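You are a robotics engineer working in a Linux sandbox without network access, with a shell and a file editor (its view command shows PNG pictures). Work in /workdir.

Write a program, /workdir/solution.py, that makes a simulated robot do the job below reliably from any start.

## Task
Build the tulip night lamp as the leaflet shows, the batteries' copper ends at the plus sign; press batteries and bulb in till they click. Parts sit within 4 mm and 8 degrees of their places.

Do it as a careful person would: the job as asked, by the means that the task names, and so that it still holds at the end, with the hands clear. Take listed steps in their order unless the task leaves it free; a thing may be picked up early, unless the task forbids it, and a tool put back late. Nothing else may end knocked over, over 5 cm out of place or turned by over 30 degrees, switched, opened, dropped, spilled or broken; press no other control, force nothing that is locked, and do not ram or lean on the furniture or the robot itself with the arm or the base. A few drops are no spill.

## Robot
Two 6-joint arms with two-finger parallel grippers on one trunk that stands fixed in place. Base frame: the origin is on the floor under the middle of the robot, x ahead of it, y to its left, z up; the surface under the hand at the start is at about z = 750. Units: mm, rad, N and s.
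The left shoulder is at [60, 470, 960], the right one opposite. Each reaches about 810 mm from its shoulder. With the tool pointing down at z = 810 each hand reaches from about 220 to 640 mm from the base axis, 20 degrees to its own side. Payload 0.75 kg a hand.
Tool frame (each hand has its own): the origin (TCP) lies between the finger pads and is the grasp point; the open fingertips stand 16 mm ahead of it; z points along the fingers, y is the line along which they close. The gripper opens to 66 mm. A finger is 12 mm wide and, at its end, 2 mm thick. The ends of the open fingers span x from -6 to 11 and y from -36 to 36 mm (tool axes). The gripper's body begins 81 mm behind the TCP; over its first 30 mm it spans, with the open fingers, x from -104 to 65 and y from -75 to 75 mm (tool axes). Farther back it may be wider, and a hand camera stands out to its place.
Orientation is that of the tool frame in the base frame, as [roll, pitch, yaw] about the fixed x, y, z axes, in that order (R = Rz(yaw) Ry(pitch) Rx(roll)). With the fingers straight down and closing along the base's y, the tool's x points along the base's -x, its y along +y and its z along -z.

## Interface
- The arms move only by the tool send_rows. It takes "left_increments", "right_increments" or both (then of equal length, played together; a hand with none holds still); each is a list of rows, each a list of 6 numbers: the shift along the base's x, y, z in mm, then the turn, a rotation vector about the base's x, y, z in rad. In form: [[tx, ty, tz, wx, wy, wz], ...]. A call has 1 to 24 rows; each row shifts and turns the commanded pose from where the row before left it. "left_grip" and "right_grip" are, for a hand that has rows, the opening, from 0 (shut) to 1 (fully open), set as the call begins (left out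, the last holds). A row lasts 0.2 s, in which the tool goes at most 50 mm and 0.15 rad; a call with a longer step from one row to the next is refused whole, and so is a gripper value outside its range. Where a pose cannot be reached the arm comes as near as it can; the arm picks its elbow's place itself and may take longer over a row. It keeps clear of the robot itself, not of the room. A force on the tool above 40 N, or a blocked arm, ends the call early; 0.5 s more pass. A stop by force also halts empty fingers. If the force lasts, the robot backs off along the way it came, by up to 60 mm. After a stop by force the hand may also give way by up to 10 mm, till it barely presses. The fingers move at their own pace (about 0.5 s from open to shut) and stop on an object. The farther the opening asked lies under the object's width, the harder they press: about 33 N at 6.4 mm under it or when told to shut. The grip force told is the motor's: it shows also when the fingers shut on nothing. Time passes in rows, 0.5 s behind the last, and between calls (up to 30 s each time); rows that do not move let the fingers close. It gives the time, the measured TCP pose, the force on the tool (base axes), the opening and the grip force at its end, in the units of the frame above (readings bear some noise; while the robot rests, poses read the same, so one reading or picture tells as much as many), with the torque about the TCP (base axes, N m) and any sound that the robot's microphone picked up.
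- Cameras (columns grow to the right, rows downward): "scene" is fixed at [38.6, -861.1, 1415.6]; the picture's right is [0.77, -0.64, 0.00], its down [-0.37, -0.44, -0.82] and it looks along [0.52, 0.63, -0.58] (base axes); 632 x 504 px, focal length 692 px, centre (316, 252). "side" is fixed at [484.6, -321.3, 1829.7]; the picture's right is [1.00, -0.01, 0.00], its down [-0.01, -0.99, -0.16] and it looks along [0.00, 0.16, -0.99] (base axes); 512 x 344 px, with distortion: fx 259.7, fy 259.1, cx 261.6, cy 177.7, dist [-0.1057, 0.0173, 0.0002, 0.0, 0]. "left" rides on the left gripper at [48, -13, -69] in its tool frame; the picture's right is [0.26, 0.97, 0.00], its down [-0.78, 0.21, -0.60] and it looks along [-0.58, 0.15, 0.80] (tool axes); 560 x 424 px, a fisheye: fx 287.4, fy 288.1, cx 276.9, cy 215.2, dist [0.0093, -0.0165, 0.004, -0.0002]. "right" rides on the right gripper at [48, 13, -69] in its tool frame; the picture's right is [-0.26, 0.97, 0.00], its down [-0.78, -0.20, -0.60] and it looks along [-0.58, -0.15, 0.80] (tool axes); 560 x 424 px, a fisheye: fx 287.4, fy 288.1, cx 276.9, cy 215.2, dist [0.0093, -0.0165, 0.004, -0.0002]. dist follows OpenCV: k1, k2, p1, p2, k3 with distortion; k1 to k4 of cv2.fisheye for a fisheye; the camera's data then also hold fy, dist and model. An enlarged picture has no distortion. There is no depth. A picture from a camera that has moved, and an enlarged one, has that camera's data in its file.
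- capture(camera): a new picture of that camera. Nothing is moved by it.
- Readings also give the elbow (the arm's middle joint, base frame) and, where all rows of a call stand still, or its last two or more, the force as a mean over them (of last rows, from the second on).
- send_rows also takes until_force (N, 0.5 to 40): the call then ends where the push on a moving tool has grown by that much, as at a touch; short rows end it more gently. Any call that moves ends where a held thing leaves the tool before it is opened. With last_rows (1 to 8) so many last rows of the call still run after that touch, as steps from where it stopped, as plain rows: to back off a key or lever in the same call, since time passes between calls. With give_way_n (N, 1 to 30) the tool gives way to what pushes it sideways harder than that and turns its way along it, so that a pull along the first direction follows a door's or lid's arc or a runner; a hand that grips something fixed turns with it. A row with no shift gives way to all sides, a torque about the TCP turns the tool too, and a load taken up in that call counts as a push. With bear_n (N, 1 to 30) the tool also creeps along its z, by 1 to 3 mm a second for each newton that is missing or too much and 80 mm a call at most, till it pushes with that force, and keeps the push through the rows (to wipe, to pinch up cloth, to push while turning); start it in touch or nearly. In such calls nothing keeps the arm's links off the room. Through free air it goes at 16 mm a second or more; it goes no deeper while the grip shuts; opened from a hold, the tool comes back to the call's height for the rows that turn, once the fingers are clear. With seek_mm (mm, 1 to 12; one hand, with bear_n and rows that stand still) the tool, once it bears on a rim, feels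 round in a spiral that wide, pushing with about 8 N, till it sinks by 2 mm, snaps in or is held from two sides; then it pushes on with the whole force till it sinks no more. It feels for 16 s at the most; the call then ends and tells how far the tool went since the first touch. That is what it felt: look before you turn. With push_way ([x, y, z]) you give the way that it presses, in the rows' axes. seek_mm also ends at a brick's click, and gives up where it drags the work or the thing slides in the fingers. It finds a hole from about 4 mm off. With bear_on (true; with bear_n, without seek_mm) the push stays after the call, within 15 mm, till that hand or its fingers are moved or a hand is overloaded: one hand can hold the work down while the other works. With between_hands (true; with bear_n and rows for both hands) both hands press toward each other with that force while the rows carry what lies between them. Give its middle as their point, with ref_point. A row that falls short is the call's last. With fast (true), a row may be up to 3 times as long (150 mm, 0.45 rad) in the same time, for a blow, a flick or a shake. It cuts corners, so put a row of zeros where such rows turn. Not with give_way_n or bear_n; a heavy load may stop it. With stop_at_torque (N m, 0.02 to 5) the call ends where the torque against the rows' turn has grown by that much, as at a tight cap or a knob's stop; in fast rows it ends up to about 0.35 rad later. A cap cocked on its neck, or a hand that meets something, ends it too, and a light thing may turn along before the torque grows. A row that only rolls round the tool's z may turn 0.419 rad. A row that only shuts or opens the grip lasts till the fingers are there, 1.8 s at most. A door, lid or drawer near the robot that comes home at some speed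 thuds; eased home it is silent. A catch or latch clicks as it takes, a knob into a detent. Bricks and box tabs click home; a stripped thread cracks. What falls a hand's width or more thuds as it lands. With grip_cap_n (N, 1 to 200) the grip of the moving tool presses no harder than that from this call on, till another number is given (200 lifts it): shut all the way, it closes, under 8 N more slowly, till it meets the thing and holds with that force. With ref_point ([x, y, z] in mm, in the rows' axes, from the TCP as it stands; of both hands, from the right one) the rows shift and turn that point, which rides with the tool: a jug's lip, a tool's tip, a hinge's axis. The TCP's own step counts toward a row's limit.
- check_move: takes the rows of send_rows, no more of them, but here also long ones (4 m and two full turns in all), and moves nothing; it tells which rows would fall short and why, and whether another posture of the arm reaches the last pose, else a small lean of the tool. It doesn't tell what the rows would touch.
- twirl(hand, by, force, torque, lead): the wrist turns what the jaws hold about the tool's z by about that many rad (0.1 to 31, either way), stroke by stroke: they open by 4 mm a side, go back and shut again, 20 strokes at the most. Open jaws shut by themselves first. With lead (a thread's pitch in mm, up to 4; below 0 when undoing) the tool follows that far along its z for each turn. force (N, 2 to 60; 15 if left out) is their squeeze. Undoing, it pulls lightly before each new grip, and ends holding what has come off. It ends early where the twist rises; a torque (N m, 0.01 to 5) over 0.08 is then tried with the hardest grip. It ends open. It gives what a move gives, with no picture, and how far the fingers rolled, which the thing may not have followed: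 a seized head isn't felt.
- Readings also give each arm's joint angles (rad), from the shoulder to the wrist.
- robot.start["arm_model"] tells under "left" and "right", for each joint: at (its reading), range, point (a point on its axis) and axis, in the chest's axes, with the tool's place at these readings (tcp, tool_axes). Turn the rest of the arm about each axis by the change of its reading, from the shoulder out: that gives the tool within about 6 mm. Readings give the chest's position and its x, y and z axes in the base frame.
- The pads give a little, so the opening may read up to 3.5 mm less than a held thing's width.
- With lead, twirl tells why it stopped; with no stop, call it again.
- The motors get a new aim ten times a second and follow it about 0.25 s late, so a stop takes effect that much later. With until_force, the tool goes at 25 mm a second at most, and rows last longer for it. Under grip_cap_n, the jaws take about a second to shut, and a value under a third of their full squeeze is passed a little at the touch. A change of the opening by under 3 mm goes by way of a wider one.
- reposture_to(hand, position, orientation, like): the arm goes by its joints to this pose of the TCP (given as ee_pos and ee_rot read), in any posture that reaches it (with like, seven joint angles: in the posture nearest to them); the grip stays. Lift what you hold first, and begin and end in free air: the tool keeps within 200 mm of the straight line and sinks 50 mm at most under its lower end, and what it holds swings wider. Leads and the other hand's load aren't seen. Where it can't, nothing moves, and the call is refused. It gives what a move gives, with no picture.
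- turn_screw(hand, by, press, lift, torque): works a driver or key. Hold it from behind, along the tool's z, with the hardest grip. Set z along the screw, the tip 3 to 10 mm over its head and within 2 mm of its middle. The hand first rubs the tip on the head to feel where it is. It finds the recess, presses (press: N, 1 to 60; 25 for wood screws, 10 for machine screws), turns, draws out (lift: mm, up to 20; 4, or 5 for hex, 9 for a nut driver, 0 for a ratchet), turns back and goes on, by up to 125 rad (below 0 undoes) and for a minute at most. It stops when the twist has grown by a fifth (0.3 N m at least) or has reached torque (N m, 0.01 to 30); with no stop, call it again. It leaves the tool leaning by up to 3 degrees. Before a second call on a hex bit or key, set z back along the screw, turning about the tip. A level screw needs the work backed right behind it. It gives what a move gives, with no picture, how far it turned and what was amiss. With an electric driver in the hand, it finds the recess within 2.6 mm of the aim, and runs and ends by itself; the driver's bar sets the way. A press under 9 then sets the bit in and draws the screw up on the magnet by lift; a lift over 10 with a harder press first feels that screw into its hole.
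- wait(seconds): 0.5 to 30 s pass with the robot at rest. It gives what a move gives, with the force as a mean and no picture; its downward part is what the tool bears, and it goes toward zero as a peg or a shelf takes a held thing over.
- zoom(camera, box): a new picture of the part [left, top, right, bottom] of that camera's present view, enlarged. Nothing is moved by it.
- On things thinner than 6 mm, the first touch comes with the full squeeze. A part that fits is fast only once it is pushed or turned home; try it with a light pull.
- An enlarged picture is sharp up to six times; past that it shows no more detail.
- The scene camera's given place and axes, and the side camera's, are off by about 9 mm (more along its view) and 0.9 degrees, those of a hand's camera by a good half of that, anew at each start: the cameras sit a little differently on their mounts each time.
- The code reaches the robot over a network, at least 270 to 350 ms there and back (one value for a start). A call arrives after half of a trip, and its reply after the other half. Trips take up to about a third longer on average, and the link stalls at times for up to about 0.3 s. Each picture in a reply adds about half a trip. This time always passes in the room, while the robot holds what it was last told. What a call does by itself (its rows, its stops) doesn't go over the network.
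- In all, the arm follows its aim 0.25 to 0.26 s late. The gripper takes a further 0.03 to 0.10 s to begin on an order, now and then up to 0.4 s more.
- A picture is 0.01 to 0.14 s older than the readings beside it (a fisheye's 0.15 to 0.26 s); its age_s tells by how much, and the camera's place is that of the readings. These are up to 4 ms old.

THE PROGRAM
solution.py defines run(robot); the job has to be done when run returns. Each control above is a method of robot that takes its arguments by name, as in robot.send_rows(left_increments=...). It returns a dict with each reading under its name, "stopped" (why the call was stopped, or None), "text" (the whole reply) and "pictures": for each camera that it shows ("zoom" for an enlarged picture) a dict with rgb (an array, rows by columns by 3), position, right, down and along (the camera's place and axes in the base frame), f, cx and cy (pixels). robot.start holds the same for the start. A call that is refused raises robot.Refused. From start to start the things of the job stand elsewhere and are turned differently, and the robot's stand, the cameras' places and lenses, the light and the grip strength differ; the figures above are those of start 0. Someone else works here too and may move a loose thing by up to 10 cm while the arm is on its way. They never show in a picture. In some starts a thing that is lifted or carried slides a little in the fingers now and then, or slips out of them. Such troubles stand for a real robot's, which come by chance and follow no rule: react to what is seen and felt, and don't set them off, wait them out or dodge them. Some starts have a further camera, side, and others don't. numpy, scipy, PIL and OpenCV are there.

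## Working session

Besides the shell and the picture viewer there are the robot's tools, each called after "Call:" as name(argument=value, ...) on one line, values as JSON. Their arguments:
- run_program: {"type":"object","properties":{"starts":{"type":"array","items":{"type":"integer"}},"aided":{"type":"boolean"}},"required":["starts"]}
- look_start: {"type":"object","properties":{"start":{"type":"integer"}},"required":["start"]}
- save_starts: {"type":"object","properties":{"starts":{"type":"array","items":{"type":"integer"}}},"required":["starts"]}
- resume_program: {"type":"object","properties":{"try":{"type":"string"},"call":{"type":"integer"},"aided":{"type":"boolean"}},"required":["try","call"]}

Start 0 reads:
clock: 0.0
left_ee_pos: [342.1, 90.0, 1039.6]
left_ee_rot: [3.131, -0.009, 3.14]
left_force: [1.5, -0.8, 1.3]
left_wrist_torque: [0.05, 0.0, 0.01]
left_finger_gap: 66.1
left_grip_force: 0.1
left_joint angles: [0.932, 0.424, 0.0, 1.047, 0.002, 1.686, 0.93]
left_elbow: [166.6, 326.7, 1211.3]
right_ee_pos: [302.0, -185.1, 1074.9]
right_ee_rot: [-3.133, -0.007, -3.142]
right_force: [0.0, 0.6, -0.1]
right_wrist_torque: [-0.03, 0.04, 0.0]
right_finger_gap: 65.9
right_grip_force: 0.1
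right_joint angles: [0.867, 0.058, 0.0, 1.45, 0.0, 1.644, 0.866]
right_elbow: [108.1, -412.7, 1255.0]
chest position: [-0.1, 0.0, 959.8]
chest axes: [[1.0, -0.0002, 0.0], [0.0002, 1.0, 0.0], [0.0, 0.0, 1.0]]
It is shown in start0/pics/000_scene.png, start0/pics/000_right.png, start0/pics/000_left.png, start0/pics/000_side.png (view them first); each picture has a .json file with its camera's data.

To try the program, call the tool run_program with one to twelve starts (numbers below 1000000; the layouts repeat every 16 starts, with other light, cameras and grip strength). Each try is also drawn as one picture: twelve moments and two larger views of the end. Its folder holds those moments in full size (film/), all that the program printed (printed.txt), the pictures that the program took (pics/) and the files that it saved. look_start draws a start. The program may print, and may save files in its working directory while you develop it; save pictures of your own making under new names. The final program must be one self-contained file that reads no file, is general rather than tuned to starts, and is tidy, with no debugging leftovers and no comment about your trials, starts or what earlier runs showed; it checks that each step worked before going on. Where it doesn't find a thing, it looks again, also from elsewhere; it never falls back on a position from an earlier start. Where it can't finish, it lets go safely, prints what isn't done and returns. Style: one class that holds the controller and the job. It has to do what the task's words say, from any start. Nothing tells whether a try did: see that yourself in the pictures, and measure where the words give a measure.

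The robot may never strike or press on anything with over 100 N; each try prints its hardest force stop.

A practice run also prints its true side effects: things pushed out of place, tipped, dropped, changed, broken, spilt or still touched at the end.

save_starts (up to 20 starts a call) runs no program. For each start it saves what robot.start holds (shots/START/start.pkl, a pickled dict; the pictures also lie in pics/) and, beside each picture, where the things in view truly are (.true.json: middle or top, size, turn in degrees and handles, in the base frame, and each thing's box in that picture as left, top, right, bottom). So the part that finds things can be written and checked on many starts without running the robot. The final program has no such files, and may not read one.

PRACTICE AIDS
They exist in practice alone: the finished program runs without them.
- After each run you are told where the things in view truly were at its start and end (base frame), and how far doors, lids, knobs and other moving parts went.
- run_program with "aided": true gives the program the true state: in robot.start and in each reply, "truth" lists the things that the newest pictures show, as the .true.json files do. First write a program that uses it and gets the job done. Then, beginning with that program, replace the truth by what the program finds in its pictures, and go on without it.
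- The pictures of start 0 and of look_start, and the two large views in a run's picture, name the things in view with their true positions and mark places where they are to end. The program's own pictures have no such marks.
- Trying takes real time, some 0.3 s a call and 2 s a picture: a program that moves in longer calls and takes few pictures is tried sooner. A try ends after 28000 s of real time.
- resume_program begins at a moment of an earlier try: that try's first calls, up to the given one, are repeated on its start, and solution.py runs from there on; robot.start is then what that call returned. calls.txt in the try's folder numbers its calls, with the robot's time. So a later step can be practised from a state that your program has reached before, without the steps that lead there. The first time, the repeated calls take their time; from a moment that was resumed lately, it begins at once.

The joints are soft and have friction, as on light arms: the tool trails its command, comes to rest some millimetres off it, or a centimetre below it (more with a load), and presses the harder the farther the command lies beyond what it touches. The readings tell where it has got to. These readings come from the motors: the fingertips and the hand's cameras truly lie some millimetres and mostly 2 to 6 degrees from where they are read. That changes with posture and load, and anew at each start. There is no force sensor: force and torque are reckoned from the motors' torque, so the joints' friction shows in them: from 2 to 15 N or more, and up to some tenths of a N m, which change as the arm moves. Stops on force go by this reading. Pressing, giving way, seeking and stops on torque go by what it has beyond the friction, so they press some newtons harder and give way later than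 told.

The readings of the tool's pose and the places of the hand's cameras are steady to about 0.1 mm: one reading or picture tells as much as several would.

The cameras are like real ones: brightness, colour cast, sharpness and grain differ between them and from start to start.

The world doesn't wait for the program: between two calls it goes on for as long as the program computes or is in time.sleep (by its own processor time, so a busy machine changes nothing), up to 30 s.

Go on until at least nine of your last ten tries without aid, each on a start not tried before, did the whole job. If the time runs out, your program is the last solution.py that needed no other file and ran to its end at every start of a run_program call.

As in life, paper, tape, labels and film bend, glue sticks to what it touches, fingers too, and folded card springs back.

```bash
cd /workdir; ls -laR . | head -50; cat start0/pics/*.json; nproc; free -g; python3 -c "import cv2, numpy, scipy; print(cv2.__version__, numpy.__version__, scipy.__version__)"
```

```text
.:
total 16
drwxr-xr-x  4 agent agent 4096 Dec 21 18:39 .
drwxr-xr-x 22 root  root  4096 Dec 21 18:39 ..
drwxr-xr-x  2 agent agent 4096 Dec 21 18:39 pics
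drwxr-xr-x  3 agent agent 4096 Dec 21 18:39 start0

./pics:
total 8
drwxr-xr-x 2 agent agent 4096 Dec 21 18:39 .
drwxr-xr-x 4 agent agent 4096 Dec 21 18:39 ..

./start0:
total 12
drwxr-xr-x 3 agent agent 4096 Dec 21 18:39 .
drwxr-xr-x 4 agent agent 4096 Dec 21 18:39 ..
drwxr-xr-x 2 agent agent 4096 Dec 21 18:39 pics

./start0/pics:
total 1396
drwxr-xr-x 2 agent agent   4096 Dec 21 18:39 .
drwxr-xr-x 3 agent agent   4096 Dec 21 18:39 ..
-rw-r--r-- 1 agent agent    271 Jan  1  1970 000_left.json
-rw-r--r-- 1 agent agent 306923 Jan  1  1970 000_left.png
-rw-r--r-- 1 agent agent    273 Jan  1  1970 000_right.json
-rw-r--r-- 1 agent agent 311278 Jan  1  1970 000_right.png
-rw-r--r-- 1 agent agent    195 Jan  1  1970 000_scene.json
-rw-r--r-- 1 agent agent 514973 Jan  1  1970 000_scene.png
-rw-r--r-- 1 agent agent    272 Jan  1  1970 000_side.json
-rw-r--r-- 1 agent agent 268527 Jan  1  1970 000_side.png
{"position": [295.5, 76.5, 1108.9], "right": [-0.2558, 0.9666, 0.0114], "down": [0.7803, 0.1995, 0.5927], "along": [0.5707, 0.1605, -0.8053], "f": 287.4, "cx": 276.9, "cy": 215.2, "fy": 288.1, "dist": [0.0093, -0.0165, 0.004, -0.0002], "model": "fisheye", "age_s": 0.217}{"position": [254.3, -172.2, 1145.0], "right": [0.2547, 0.967, -0.0102], "down": [0.7793, -0.199, 0.5942], "along": [0.5726, -0.1593, -0.8043], "f": 287.4, "cx": 276.9, "cy": 215.2, "fy": 288.1, "dist": [0.0093, -0.0165, 0.004, -0.0002], "model": "fisheye", "age_s": 0.192}{"position": [38.6, -861.1, 1415.6], "right": [0.7678, -0.6406, 0.0], "down": [-0.3694, -0.4428, -0.817], "along": [0.5234, 0.6273, -0.5766], "f": 692.4, "cx": 316.0, "cy": 252.0, "age_s": 0.083}{"position": [484.6, -321.3, 1829.7], "right": [0.9999, -0.0134, 0.0], "down": [-0.0133, -0.9874, -0.1579], "along": [0.0021, 0.1579, -0.9874], "f": 259.7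, "cx": 261.6, "cy": 177.7, "fy": 259.1, "dist": [-0.1057, 0.0173, 0.0002, 0.0, 0], "model": "radial", "age_s": 0.109}2
               total        used        free      shared  buff/cache   available
Mem:               3           0           3           0           0           3
Swap:              0           0           0
4.12.0 2.3.5 1.16.1
```

View /workdir/start0/pics/000_scene.png

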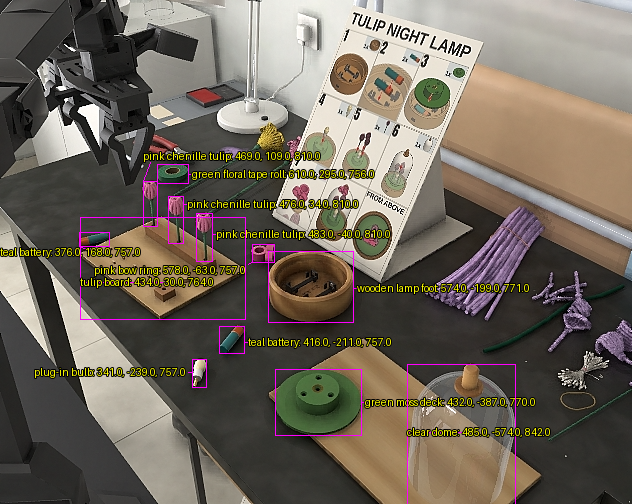

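View /workdir/start0/pics/000_right.png

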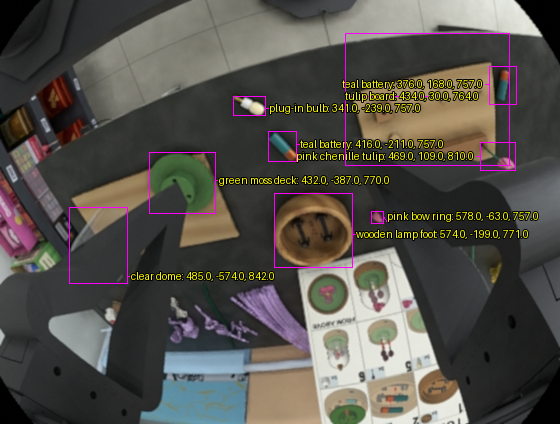

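View /workdir/start0/pics/000_left.png

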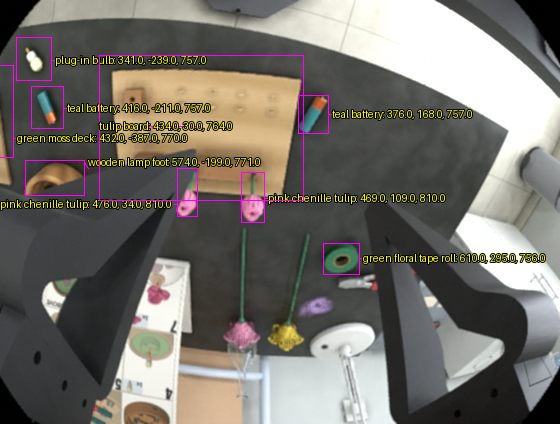

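View /workdir/start0/pics/000_side.png

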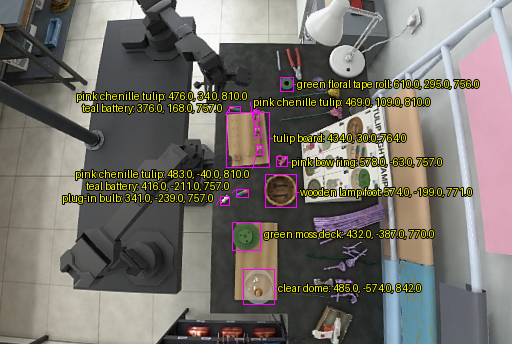

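Call:
save_starts(starts=[0,1,2,3,4,5,6,7,8,9,10,11,12,13,14,15])

```text
shots/0: start.pkl, pics/000_scene.true.json, pics/000_right.true.json, pics/000_left.true.json, pics/000_side.true.json
shots/1: start.pkl, pics/000_scene.true.json, pics/000_right.true.json, pics/000_left.true.json, pics/000_side.true.json
shots/2: start.pkl, pics/000_scene.true.json, pics/000_right.true.json, pics/000_left.true.json, pics/000_side.true.json
shots/3: start.pkl, pics/000_scene.true.json, pics/000_right.true.json, pics/000_left.true.json, pics/000_side.true.json
shots/4: start.pkl, pics/000_scene.true.json, pics/000_right.true.json, pics/000_left.true.json, pics/000_side.true.json
shots/5: start.pkl, pics/000_scene.true.json, pics/000_right.true.json, pics/000_left.true.json, pics/000_side.true.json
shots/6: start.pkl, pics/000_scene.true.json, pics/000_right.true.json, pics/000_left.true.json, pics/000_side.true.json
shots/7: start.pkl, pics/000_scene.true.json, pics/000_right.true.json, pics/000_left.true.json, pics/000_side.true.json
shots/8: start.pkl, pics/000_scene.true.json, pics/000_right.true.json, pics/000_left.true.json, pics/000_side.true.json
shots/9: start.pkl, pics/000_scene.true.json, pics/000_right.true.json, pics/000_left.true.json, pics/000_side.true.json
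shots/10: start.pkl, pics/000_scene.true.json, pics/000_right.true.json, pics/000_left.true.json, pics/000_side.true.json
shots/11: start.pkl, pics/000_scene.true.json, pics/000_right.true.json, pics/000_left.true.json, pics/000_side.true.json
shots/12: start.pkl, pics/000_scene.true.json, pics/000_right.true.json, pics/000_left.true.json, pics/000_side.true.json
shots/13: start.pkl, pics/000_scene.true.json, pics/000_right.true.json, pics/000_left.true.json, pics/000_side.true.json
shots/14: start.pkl, pics/000_scene.true.json, pics/000_right.true.json, pics/000_left.true.json, pics/000_side.true.json
shots/15: start.pkl, pics/000_scene.true.json, pics/000_right.true.json, pics/000_left.true.json, pics/000_side.true.json
```

```bash
cd /workdir; cat > solution.py <<'EOF'
from PIL import Image
def run(robot):
    print({k:(v if k not in('pictures',) else list(v)) for k,v in robot.start.items()})
    print([a for a in dir(robot)])
    for i,box in enumerate([[265,0,490,290],[325,25,475,125],[300,90,450,200],[270,160,420,280],[260,240,365,330],[270,360,370,440],[400,355,530,504],[90,170,250,320],[180,315,260,395],[240,235,285,275]]):
        r=robot.zoom(camera='scene',box=box)
        print(r['text'])
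        p=r['pictures']['zoom']
        print({k:v for k,v in p.items() if k!='rgb'},p['rgb'].shape)
EOF
```

```text
(no output)
```

Call:
run_program(starts=[0], aided=true)

```text
start 0: the program ran to its end; ended at 5 s after 10 calls; force stops 0; side effects: none; picture: runs/002_start0/film.png
truly, at the start (base frame, mm): wooden lamp foot middle [574.0, -199.0, 771.0], turned -176.0 degrees; green moss deck middle [432.0, -387.0, 770.0], turned -43.0 degrees; pink chenille tulip middle [469.0, 109.0, 810.0], turned -85.0 degrees; pink chenille tulip middle [476.0, 34.0, 810.0], turned -85.0 degrees; pink chenille tulip middle [483.0, -40.0, 810.0], turned -85.0 degrees; clear dome middle [485.0, -574.0, 842.0], turned -80.0 degrees; pink bow ring middle [578.0, -63.0, 757.0], turned 49.0 degrees; teal battery middle [376.0, 168.0, 757.0], turned 165.0 degrees; teal battery middle [416.0, -211.0, 757.0], turned 26.0 degrees; plug-in bulb middle [341.0, -239.0, 757.0], turned 136.0 degrees; tulip board middle [434.0, 30.0, 764.0], turned -85.0 degrees; green floral tape roll middle [610.0, 295.0, 756.0], turned -90.0 degrees
truly, at the end (base frame, mm): wooden lamp foot middle [574.0, -199.0, 771.0], turned -176.0 degrees; green moss deck middle [432.0, -387.0, 770.0], turned -43.0 degrees; pink chenille tulip middle [469.0, 109.0, 810.0], turned -85.0 degrees; pink chenille tulip middle [476.0, 34.0, 810.0], turned -85.0 degrees; pink chenille tulip middle [483.0, -40.0, 810.0], turned -85.0 degrees; clear dome middle [485.0, -574.0, 842.0], turned -80.0 degrees; pink bow ring middle [578.0, -63.0, 757.0], turned 49.0 degrees; teal battery middle [376.0, 168.0, 757.0], turned 165.0 degrees; teal battery middle [416.0, -211.0, 757.0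], turned 26.0 degrees; plug-in bulb middle [341.0, -239.0, 757.0], turned 136.0 degrees; tulip board middle [434.0, 30.0, 764.0], turned -85.0 degrees; green floral tape roll middle [610.0, 295.0, 756.0], turned -90.0 degrees
3694, -0.4428, -0.817 ]), 'along': array([ 0.5234,  0.6273, -0.5766]), 'f': 2917.2, 'cx': -37.9, 'cy': 997.8, 'age_s': 0.087} (504, 632, 3)
4.21 times; it has an f, cx and cy of its own
{'position': array([  38.6, -861.1, 1415.6]), 'right': array([ 0.7678, -0.6406,  0.    ]), 'down': array([-0.3694, -0.4428, -0.817 ]), 'along': array([ 0.5234,  0.6273, -0.5766]), 'f': 2917.2, 'cx': 67.4, 'cy': 702.8, 'age_s': 0.103} (504, 632, 3)
4.20 times; it has an f, cx and cy of its own
{'position': array([  38.6, -861.1, 1415.6]), 'right': array([ 0.7678, -0.6406,  0.    ]), 'down': array([-0.3694, -0.4428, -0.817 ]), 'along': array([ 0.5234,  0.6273, -0.5766]), 'f': 2907.9, 'cx': 194.2, 'cy': 386.4, 'age_s': 0.093} (504, 632, 3)
5.60 times; it has an f, cx and cy of its own
{'position': array([  38.6, -861.1, 1415.6]), 'right': array([ 0.7678, -0.6406,  0.    ]), 'down': array([-0.3694, -0.4428, -0.817 ]), 'along': array([ 0.5234,  0.6273, -0.5766]), 'f': 3877.2, 'cx': 335.6, 'cy': 67.2, 'age_s': 0.087} (504, 632, 3)
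6.30 times; it has an f, cx and cy of its own
{'position': array([  38.6, -861.1, 1415.6]), 'right': array([ 0.7678, -0.6406,  0.    ]), 'down': array([-0.3694, -0.4428, -0.817 ]), 'along': array([ 0.5234,  0.6273, -0.5766]), 'f': 4361.9, 'cx': 290.8, 'cy': -680.4, 'age_s': 0.1} (504, 632, 3)
3.38 times; it has an f, cx and cy of its own
{'position': array([  38.6, -861.1, 1415.6]), 'right': array([ 0.7678, -0.6406,  0.    ]), 'down': array([-0.3694, -0.4428, -0.817 ]), 'along': array([ 0.5234,  0.6273, -0.5766]), 'f': 2342.0, 'cx': -188.0, 'cy': -348.4, 'age_s': 0.113} (504, 632, 3)
3.36 times; it has an f, cx and cy of its own
{'position': array([  38.6, -861.1, 1415.6]), 'right': array([ 0.7678, -0.6406,  0.    ]), 'down': array([-0.3694, -0.4428, -0.817 ]), 'along': array([ 0.5234,  0.6273, -0.5766]), 'f': 2326.3, 'cx': 806.6, 'cy': 275.5, 'age_s': 0.117} (504, 632, 3)
6.30 times; it has an f, cx and cy of its own
{'position': array([  38.6, -861.1, 1415.6]), 'right': array([ 0.7678, -0.6406,  0.    ]), 'down': array([-0.3694, -0.4428, -0.817 ]), 'along': array([ 0.5234,  0.6273, -0.5766]), 'f': 4361.9, 'cx': 920.8, 'cy': -396.9, 'age_s': 0.087} (504, 632, 3)
12.60 times; it has an f, cx and cy of its own
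{'position': array([  38.6, -861.1, 1415.6]), 'right': array([ 0.7678, -0.6406,  0.    ]), 'down': array([-0.3694, -0.4428, -0.817 ]), 'along': array([ 0.5234,  0.6273, -0.5766]), 'f': 8723.8, 'cx': 990.1, 'cy': 214.2, 'age_s': 0.09} (504, 632, 3)
```

```bash
cd /workdir; ls -R runs | head -70; head -c 5000 runs/002_start0/printed.txt; echo; cat shots/0/pics/000_scene.true.json; cat runs/002_start0/calls.txt
```

```text
runs:
002_start0

runs/002_start0:
calls.txt
film
film.png
pics
printed.txt
solution.py

runs/002_start0/film:
00_0s.png
01_0s.png
02_0s.png
03_0s.png
04_0s.png
05_0s.png
06_5s.png
07_5s.png
08_5s.png
09_5s.png
10_5s.png
11_5s.png

runs/002_start0/pics:
000_left.json
000_left.png
000_right.json
000_right.png
000_scene.json
000_scene.png
000_side.json
000_side.png
001_zoom.json
001_zoom.png
002_zoom.json
002_zoom.png
003_zoom.json
003_zoom.png
004_zoom.json
004_zoom.png
005_zoom.json
005_zoom.png
006_zoom.json
006_zoom.png
007_zoom.json
007_zoom.png
008_zoom.json
008_zoom.png
009_zoom.json
009_zoom.png
010_zoom.json
010_zoom.png
{'stopped': None, 'text': 'clock: 0.0\nleft_ee_pos: [342.1, 90.0, 1039.6]\nleft_ee_rot: [3.131, -0.009, 3.14]\nleft_force: [1.5, -0.8, 1.3]\nleft_wrist_torque: [0.05, 0.0, 0.01]\nleft_finger_gap: 66.1\nleft_grip_force: 0.1\nleft_joint angles: [0.932, 0.424, 0.0, 1.047, 0.002, 1.686, 0.93]\nleft_elbow: [166.6, 326.7, 1211.3]\nright_ee_pos: [302.0, -185.1, 1074.9]\nright_ee_rot: [-3.133, -0.007, -3.142]\nright_force: [0.0, 0.6, -0.1]\nright_wrist_torque: [-0.03, 0.04, 0.0]\nright_finger_gap: 65.9\nright_grip_force: 0.1\nright_joint angles: [0.867, 0.058, 0.0, 1.45, 0.0, 1.644, 0.866]\nright_elbow: [108.1, -412.7, 1255.0]\nchest position: [-0.1, 0.0, 959.8]\nchest axes: [[1.0, -0.0002, 0.0], [0.0002, 1.0, 0.0], [0.0, 0.0, 1.0]]', 'clock':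 0.0, 'left_ee_pos': [342.1, 90.0, 1039.6], 'left_ee_rot': [3.131, -0.009, 3.14], 'left_force': [1.5, -0.8, 1.3], 'left_wrist_torque': [0.05, 0.0, 0.01], 'left_finger_gap': 66.1, 'left_grip_force': 0.1, 'left_joint angles': [0.932, 0.424, 0.0, 1.047, 0.002, 1.686, 0.93], 'left_elbow': [166.6, 326.7, 1211.3], 'right_ee_pos': [302.0, -185.1, 1074.9], 'right_ee_rot': [-3.133, -0.007, -3.142], 'right_force': [0.0, 0.6, -0.1], 'right_wrist_torque': [-0.03, 0.04, 0.0], 'right_finger_gap': 65.9, 'right_grip_force': 0.1, 'right_joint angles': [0.867, 0.058, 0.0, 1.45, 0.0, 1.644, 0.866], 'right_elbow': [108.1, -412.7, 1255.0], 'chest position': [-0.1, 0.0, 959.8], 'chest axes': [[1.0, -0.0002, 0.0], [0.0002, 1.0, 0.0], [0.0, 0.0, 1.0]], 'truth': [{'name': 'wooden lamp foot', 'centre': [574.0, -199.0, 771.0], 'size': [132.0, 132.0, 43.0], 'yaw': -176.0, 'tilt': 0, 'foot_top_z': [750.0, 793.0]}, {'name': 'green moss deck', 'centre': [432.0, -387.0, 770.0], 'size': [112.0, 112.0, 25.0], 'yaw': -43.0, 'tilt': 0, 'foot_top_z': [758.0, 783.0]}, {'name': 'pink chenille tulip', 'centre': [469.0, 109.0, 810.0], 'size': [26.0, 26.0, 105.0], 'yaw': -85.0, 'tilt': 3, 'foot_top_z': [757.0, 864.0]}, {'name': 'pink chenille tulip', 'centre': [476.0, 34.0, 810.0], 'size': [26.0, 26.0, 105.0], 'yaw': -85.0, 'tilt': 3, 'foot_top_z': [757.0, 864.0]}, {'name': 'pink chenille tulip', 'centre': [483.0, -40.0, 810.0], 'size': [26.0, 26.0, 105.0], 'yaw': -85.0, 'tilt': 3, 'foot_top_z': [757.0, 864.0]}, {'name': 'clear dome', 'centre': [485.0, -574.0, 842.0], 'size': [111.0, 111.0, 168.0], 'yaw': -80.0, 'tilt': 0, 'foot_top_z': [758.0, 925.0]}, {'name': 'pink bow ring', 'centre': [578.0, -63.0, 757.0], 'size': [44.0, 35.0, 15.0], 'yaw': 49.0, 'tilt': 0, 'foot_top_z': [750.0, 765.0]}, {'name': 'teal battery',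 'centre': [376.0, 168.0, 757.0], 'size': [50.0, 14.0, 14.0], 'yaw': 165.0, 'tilt': 0, 'foot_top_z': [750.0, 764.0]}, {'name': 'teal battery', 'centre': [416.0, -211.0, 757.0], 'size': [50.0, 14.0, 14.0], 'yaw': 26.0, 'tilt': 0, 'foot_top_z': [750.0, 764.0]}, {'name': 'plug-in bulb', 'centre': [341.0, -239.0, 757.0], 'size': [16.0, 16.0, 46.0], 'yaw': 136.0, 'tilt': 85, 'foot_top_z': [746.0, 768.0]}, {'name': 'tulip board', 'centre': [434.0, 30.0, 764.0], 'size': [240.0, 170.0, 28.0], 'yaw': -85.0, 'tilt': 0, 'foot_top_z': [750.0, 778.0]}, {'name': 'green floral tape roll', 'centre': [610.0, 295.0, 756.0], 'size': [62.0, 62.0, 12.0], 'yaw': -90.0, 'tilt': 0, 'foot_top_z': [750.0, 762.0]}], 'pictures': ['scene', 'right', 'left', 'side'], 'arm_model': {'left': {'at': [0.93131, 0.42342, 0.0, 1.04667, 0.00209, 1.68529, 0.92974], 'range': [[-3.05433, 3.05433], [-1.81514, 1.22173], [0.0, 0.0], [0.03491, 3.10669], [-3.05433, 3.05433], [-1.8326, 2.19911], [-3.05433, 3.05433]], 'point': [[60.0, 470.0, -48.0], [60.0, 470.0, 0.0], [60.0, 470.0, 0.0], [166.0, 327.5, 249.0], [284.7, 167.8, 269.1], [344.1, 88.0, 279.2], [343.0, 89.0, 174.5]], 'axis': [[0.0, 0.0, -1.0], [0.8024, 0.5967, 0.0], [0.0, 0.0, 0.0], [0.8024, 0.5967, 0.0], [-0.5937, 0.7984, -0.1005], [0.8026, 0.5966, -0.002], [0.0098, -0.0098, 0.9999]], 'slides': [False, False, False, False, False, False, False], 'tcp': [342.2, 90.0, 79.5], 'tool_axes': [[-1.0, 0.001, 0.009], [0.0011, 1.0, 0.0098], [-0.009, 0.0098, -0.9999]]}, 'right': {'at': [0.86673, 0.05829, 0.0, 1.45037, 0.00017, 1.64497, 0.86516], 'range': [[-3.05433, 3.05433], [-1.81514, 1.22173], [0.0, 0.0], [0.03491, 3.10669], [-3.05433, 3.05433], [-1.8326, 2.19911], [-3.05433, 3.05433]], 'point': [[60.0, -470.0, -48.1], [60.0, -470.0, 0.0], [60.0, -470.0, 0.0], [109.8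, -411.4, 296.0], [239.0, -259.2, 308.4], [303.6, -183.1, 314.6], [302.8, -184.1, 209.9]], 'axis': [[0.0, 0.0, 1.0], [-0.7622, 0.6473, 0.0], [0.0, 0.0, 0.0], [-0.7622, 0.6473, 0.0], [0.6461, 0.7608, 0.062], [-0.7622, 0.6473, 0.0002], [-0.008, -0.009, -0.9999]], 'slides': [False, False, False, False, False, False, False], 'tcp': [302.1, -184.9, 114.9], 'tool_axes': [[-1.0, -0.0007, 0.0072], [-0.0008, 1.0, -0.009], [-0.0072, -0.009, -0.9999]]}}}
['Refused', '__class__', '__delattr__', '__dict__', '__dir__', '__doc__', '__eq__', '__firstlineno__', '__format__', '__ge__', '__getattr__', '__getattribute__', '__getstate__', '__gt__', '__hash__', 
{"time_s": 0.0, "things": [{"name": "wooden lamp foot", "centre": [574.0, -199.0, 771.0], "size": [132.0, 132.0, 43.0], "yaw": -176.0, "tilt": 0, "foot_top_z": [750.0, 793.0], "box": [268, 251, 353, 322]}, {"name": "green moss deck", "centre": [432.0, -387.0, 770.0], "size": [112.0, 112.0, 25.0], "yaw": -43.0, "tilt": 0, "foot_top_z": [758.0, 783.0], "box": [275, 369, 361, 435]}, {"name": "pink chenille tulip", "centre": [469.0, 109.0, 810.0], "size": [26.0, 26.0, 105.0], "yaw": -85.0, "tilt": 3, "foot_top_z": [757.0, 864.0], "box": [143, 181, 157, 226]}, {"name": "pink chenille tulip", "centre": [476.0, 34.0, 810.0], "size": [26.0, 26.0, 105.0], "yaw": -85.0, "tilt": 3, "foot_top_z": [757.0, 864.0], "box": [168, 196, 183, 243]}, {"name": "pink chenille tulip", "centre": [483.0, -40.0, 810.0], "size": [26.0, 26.0, 105.0], "yaw": -85.0, "tilt": 3, "foot_top_z": [757.0, 864.0], "box": [196, 213, 212, 261]}, {"name": "clear dome", "centre": [485.0, -574.0, 842.0], "size": [111.0, 111.0, 168.0], "yaw": -80.0, "tilt": 0, "foot_top_z": [758.0, 925.0], "box": [407, 364, 515, 504]}, {"name": "pink bow ring", "centre": [578.0, -63.0, 757.0], "size":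 [44.0, 35.0, 15.0], "yaw": 49.0, "tilt": 0, "foot_top_z": [750.0, 765.0], "box": [252, 244, 274, 262]}, {"name": "teal battery", "centre": [376.0, 168.0, 757.0], "size": [50.0, 14.0, 14.0], "yaw": 165.0, "tilt": 0, "foot_top_z": [750.0, 764.0], "box": [79, 232, 109, 246]}, {"name": "teal battery", "centre": [416.0, -211.0, 757.0], "size": [50.0, 14.0, 14.0], "yaw": 26.0, "tilt": 0, "foot_top_z": [750.0, 764.0], "box": [219, 326, 244, 353]}, {"name": "plug-in bulb", "centre": [341.0, -239.0, 757.0], "size": [16.0, 16.0, 46.0], "yaw": 136.0, "tilt": 85, "foot_top_z": [746.0, 768.0], "box": [192, 359, 206, 387]}, {"name": "tulip board", "centre": [434.0, 30.0, 764.0], "size": [240.0, 170.0, 28.0], "yaw": -85.0, "tilt": 0, "foot_top_z": [750.0, 778.0], "box": [80, 217, 245, 319]}, {"name": "green floral tape roll", "centre": [610.0, 295.0, 756.0], "size": [62.0, 62.0, 12.0], "yaw": -90.0, "tilt": 0, "foot_top_z": [750.0, 762.0], "box": [157, 164, 188, 183]}]}1 0.2 s zoom
2 0.7 s zoom
3 1.1 s zoom
4 1.6 s zoom
5 2.1 s zoom
6 2.5 s zoom
7 3.0 s zoom
8 3.5 s zoom
9 4.0 s zoom
10 4.4 s zoom
```

View /workdir/runs/002_start0/pics/001_zoom.png

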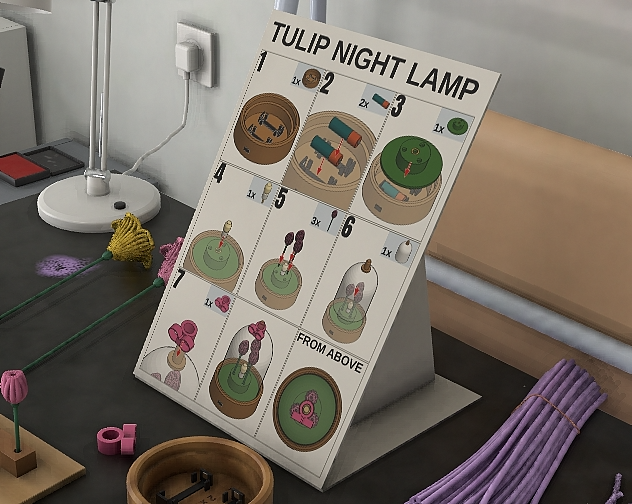

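View /workdir/runs/002_start0/pics/002_zoom.png

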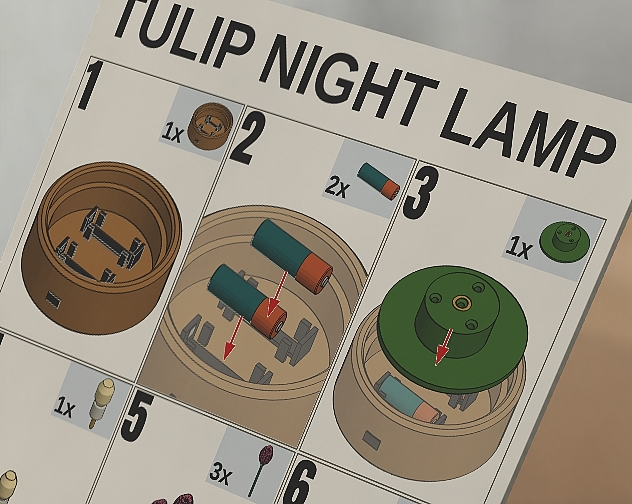

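View /workdir/runs/002_start0/pics/003_zoom.png

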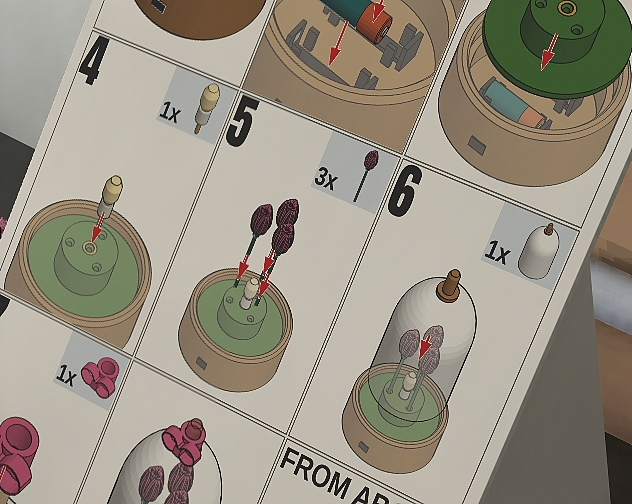

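View /workdir/runs/002_start0/pics/004_zoom.png

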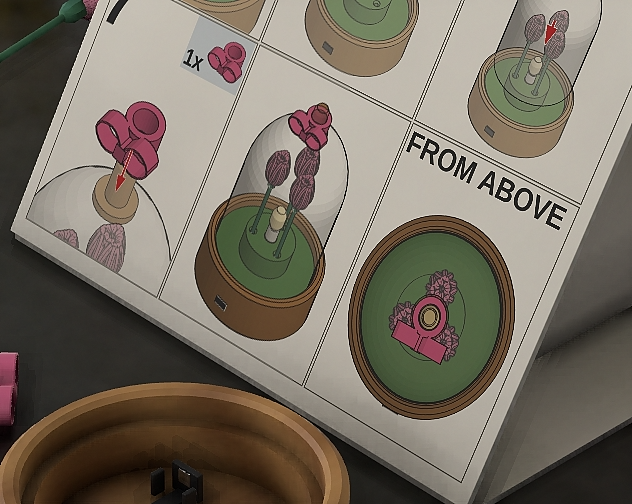

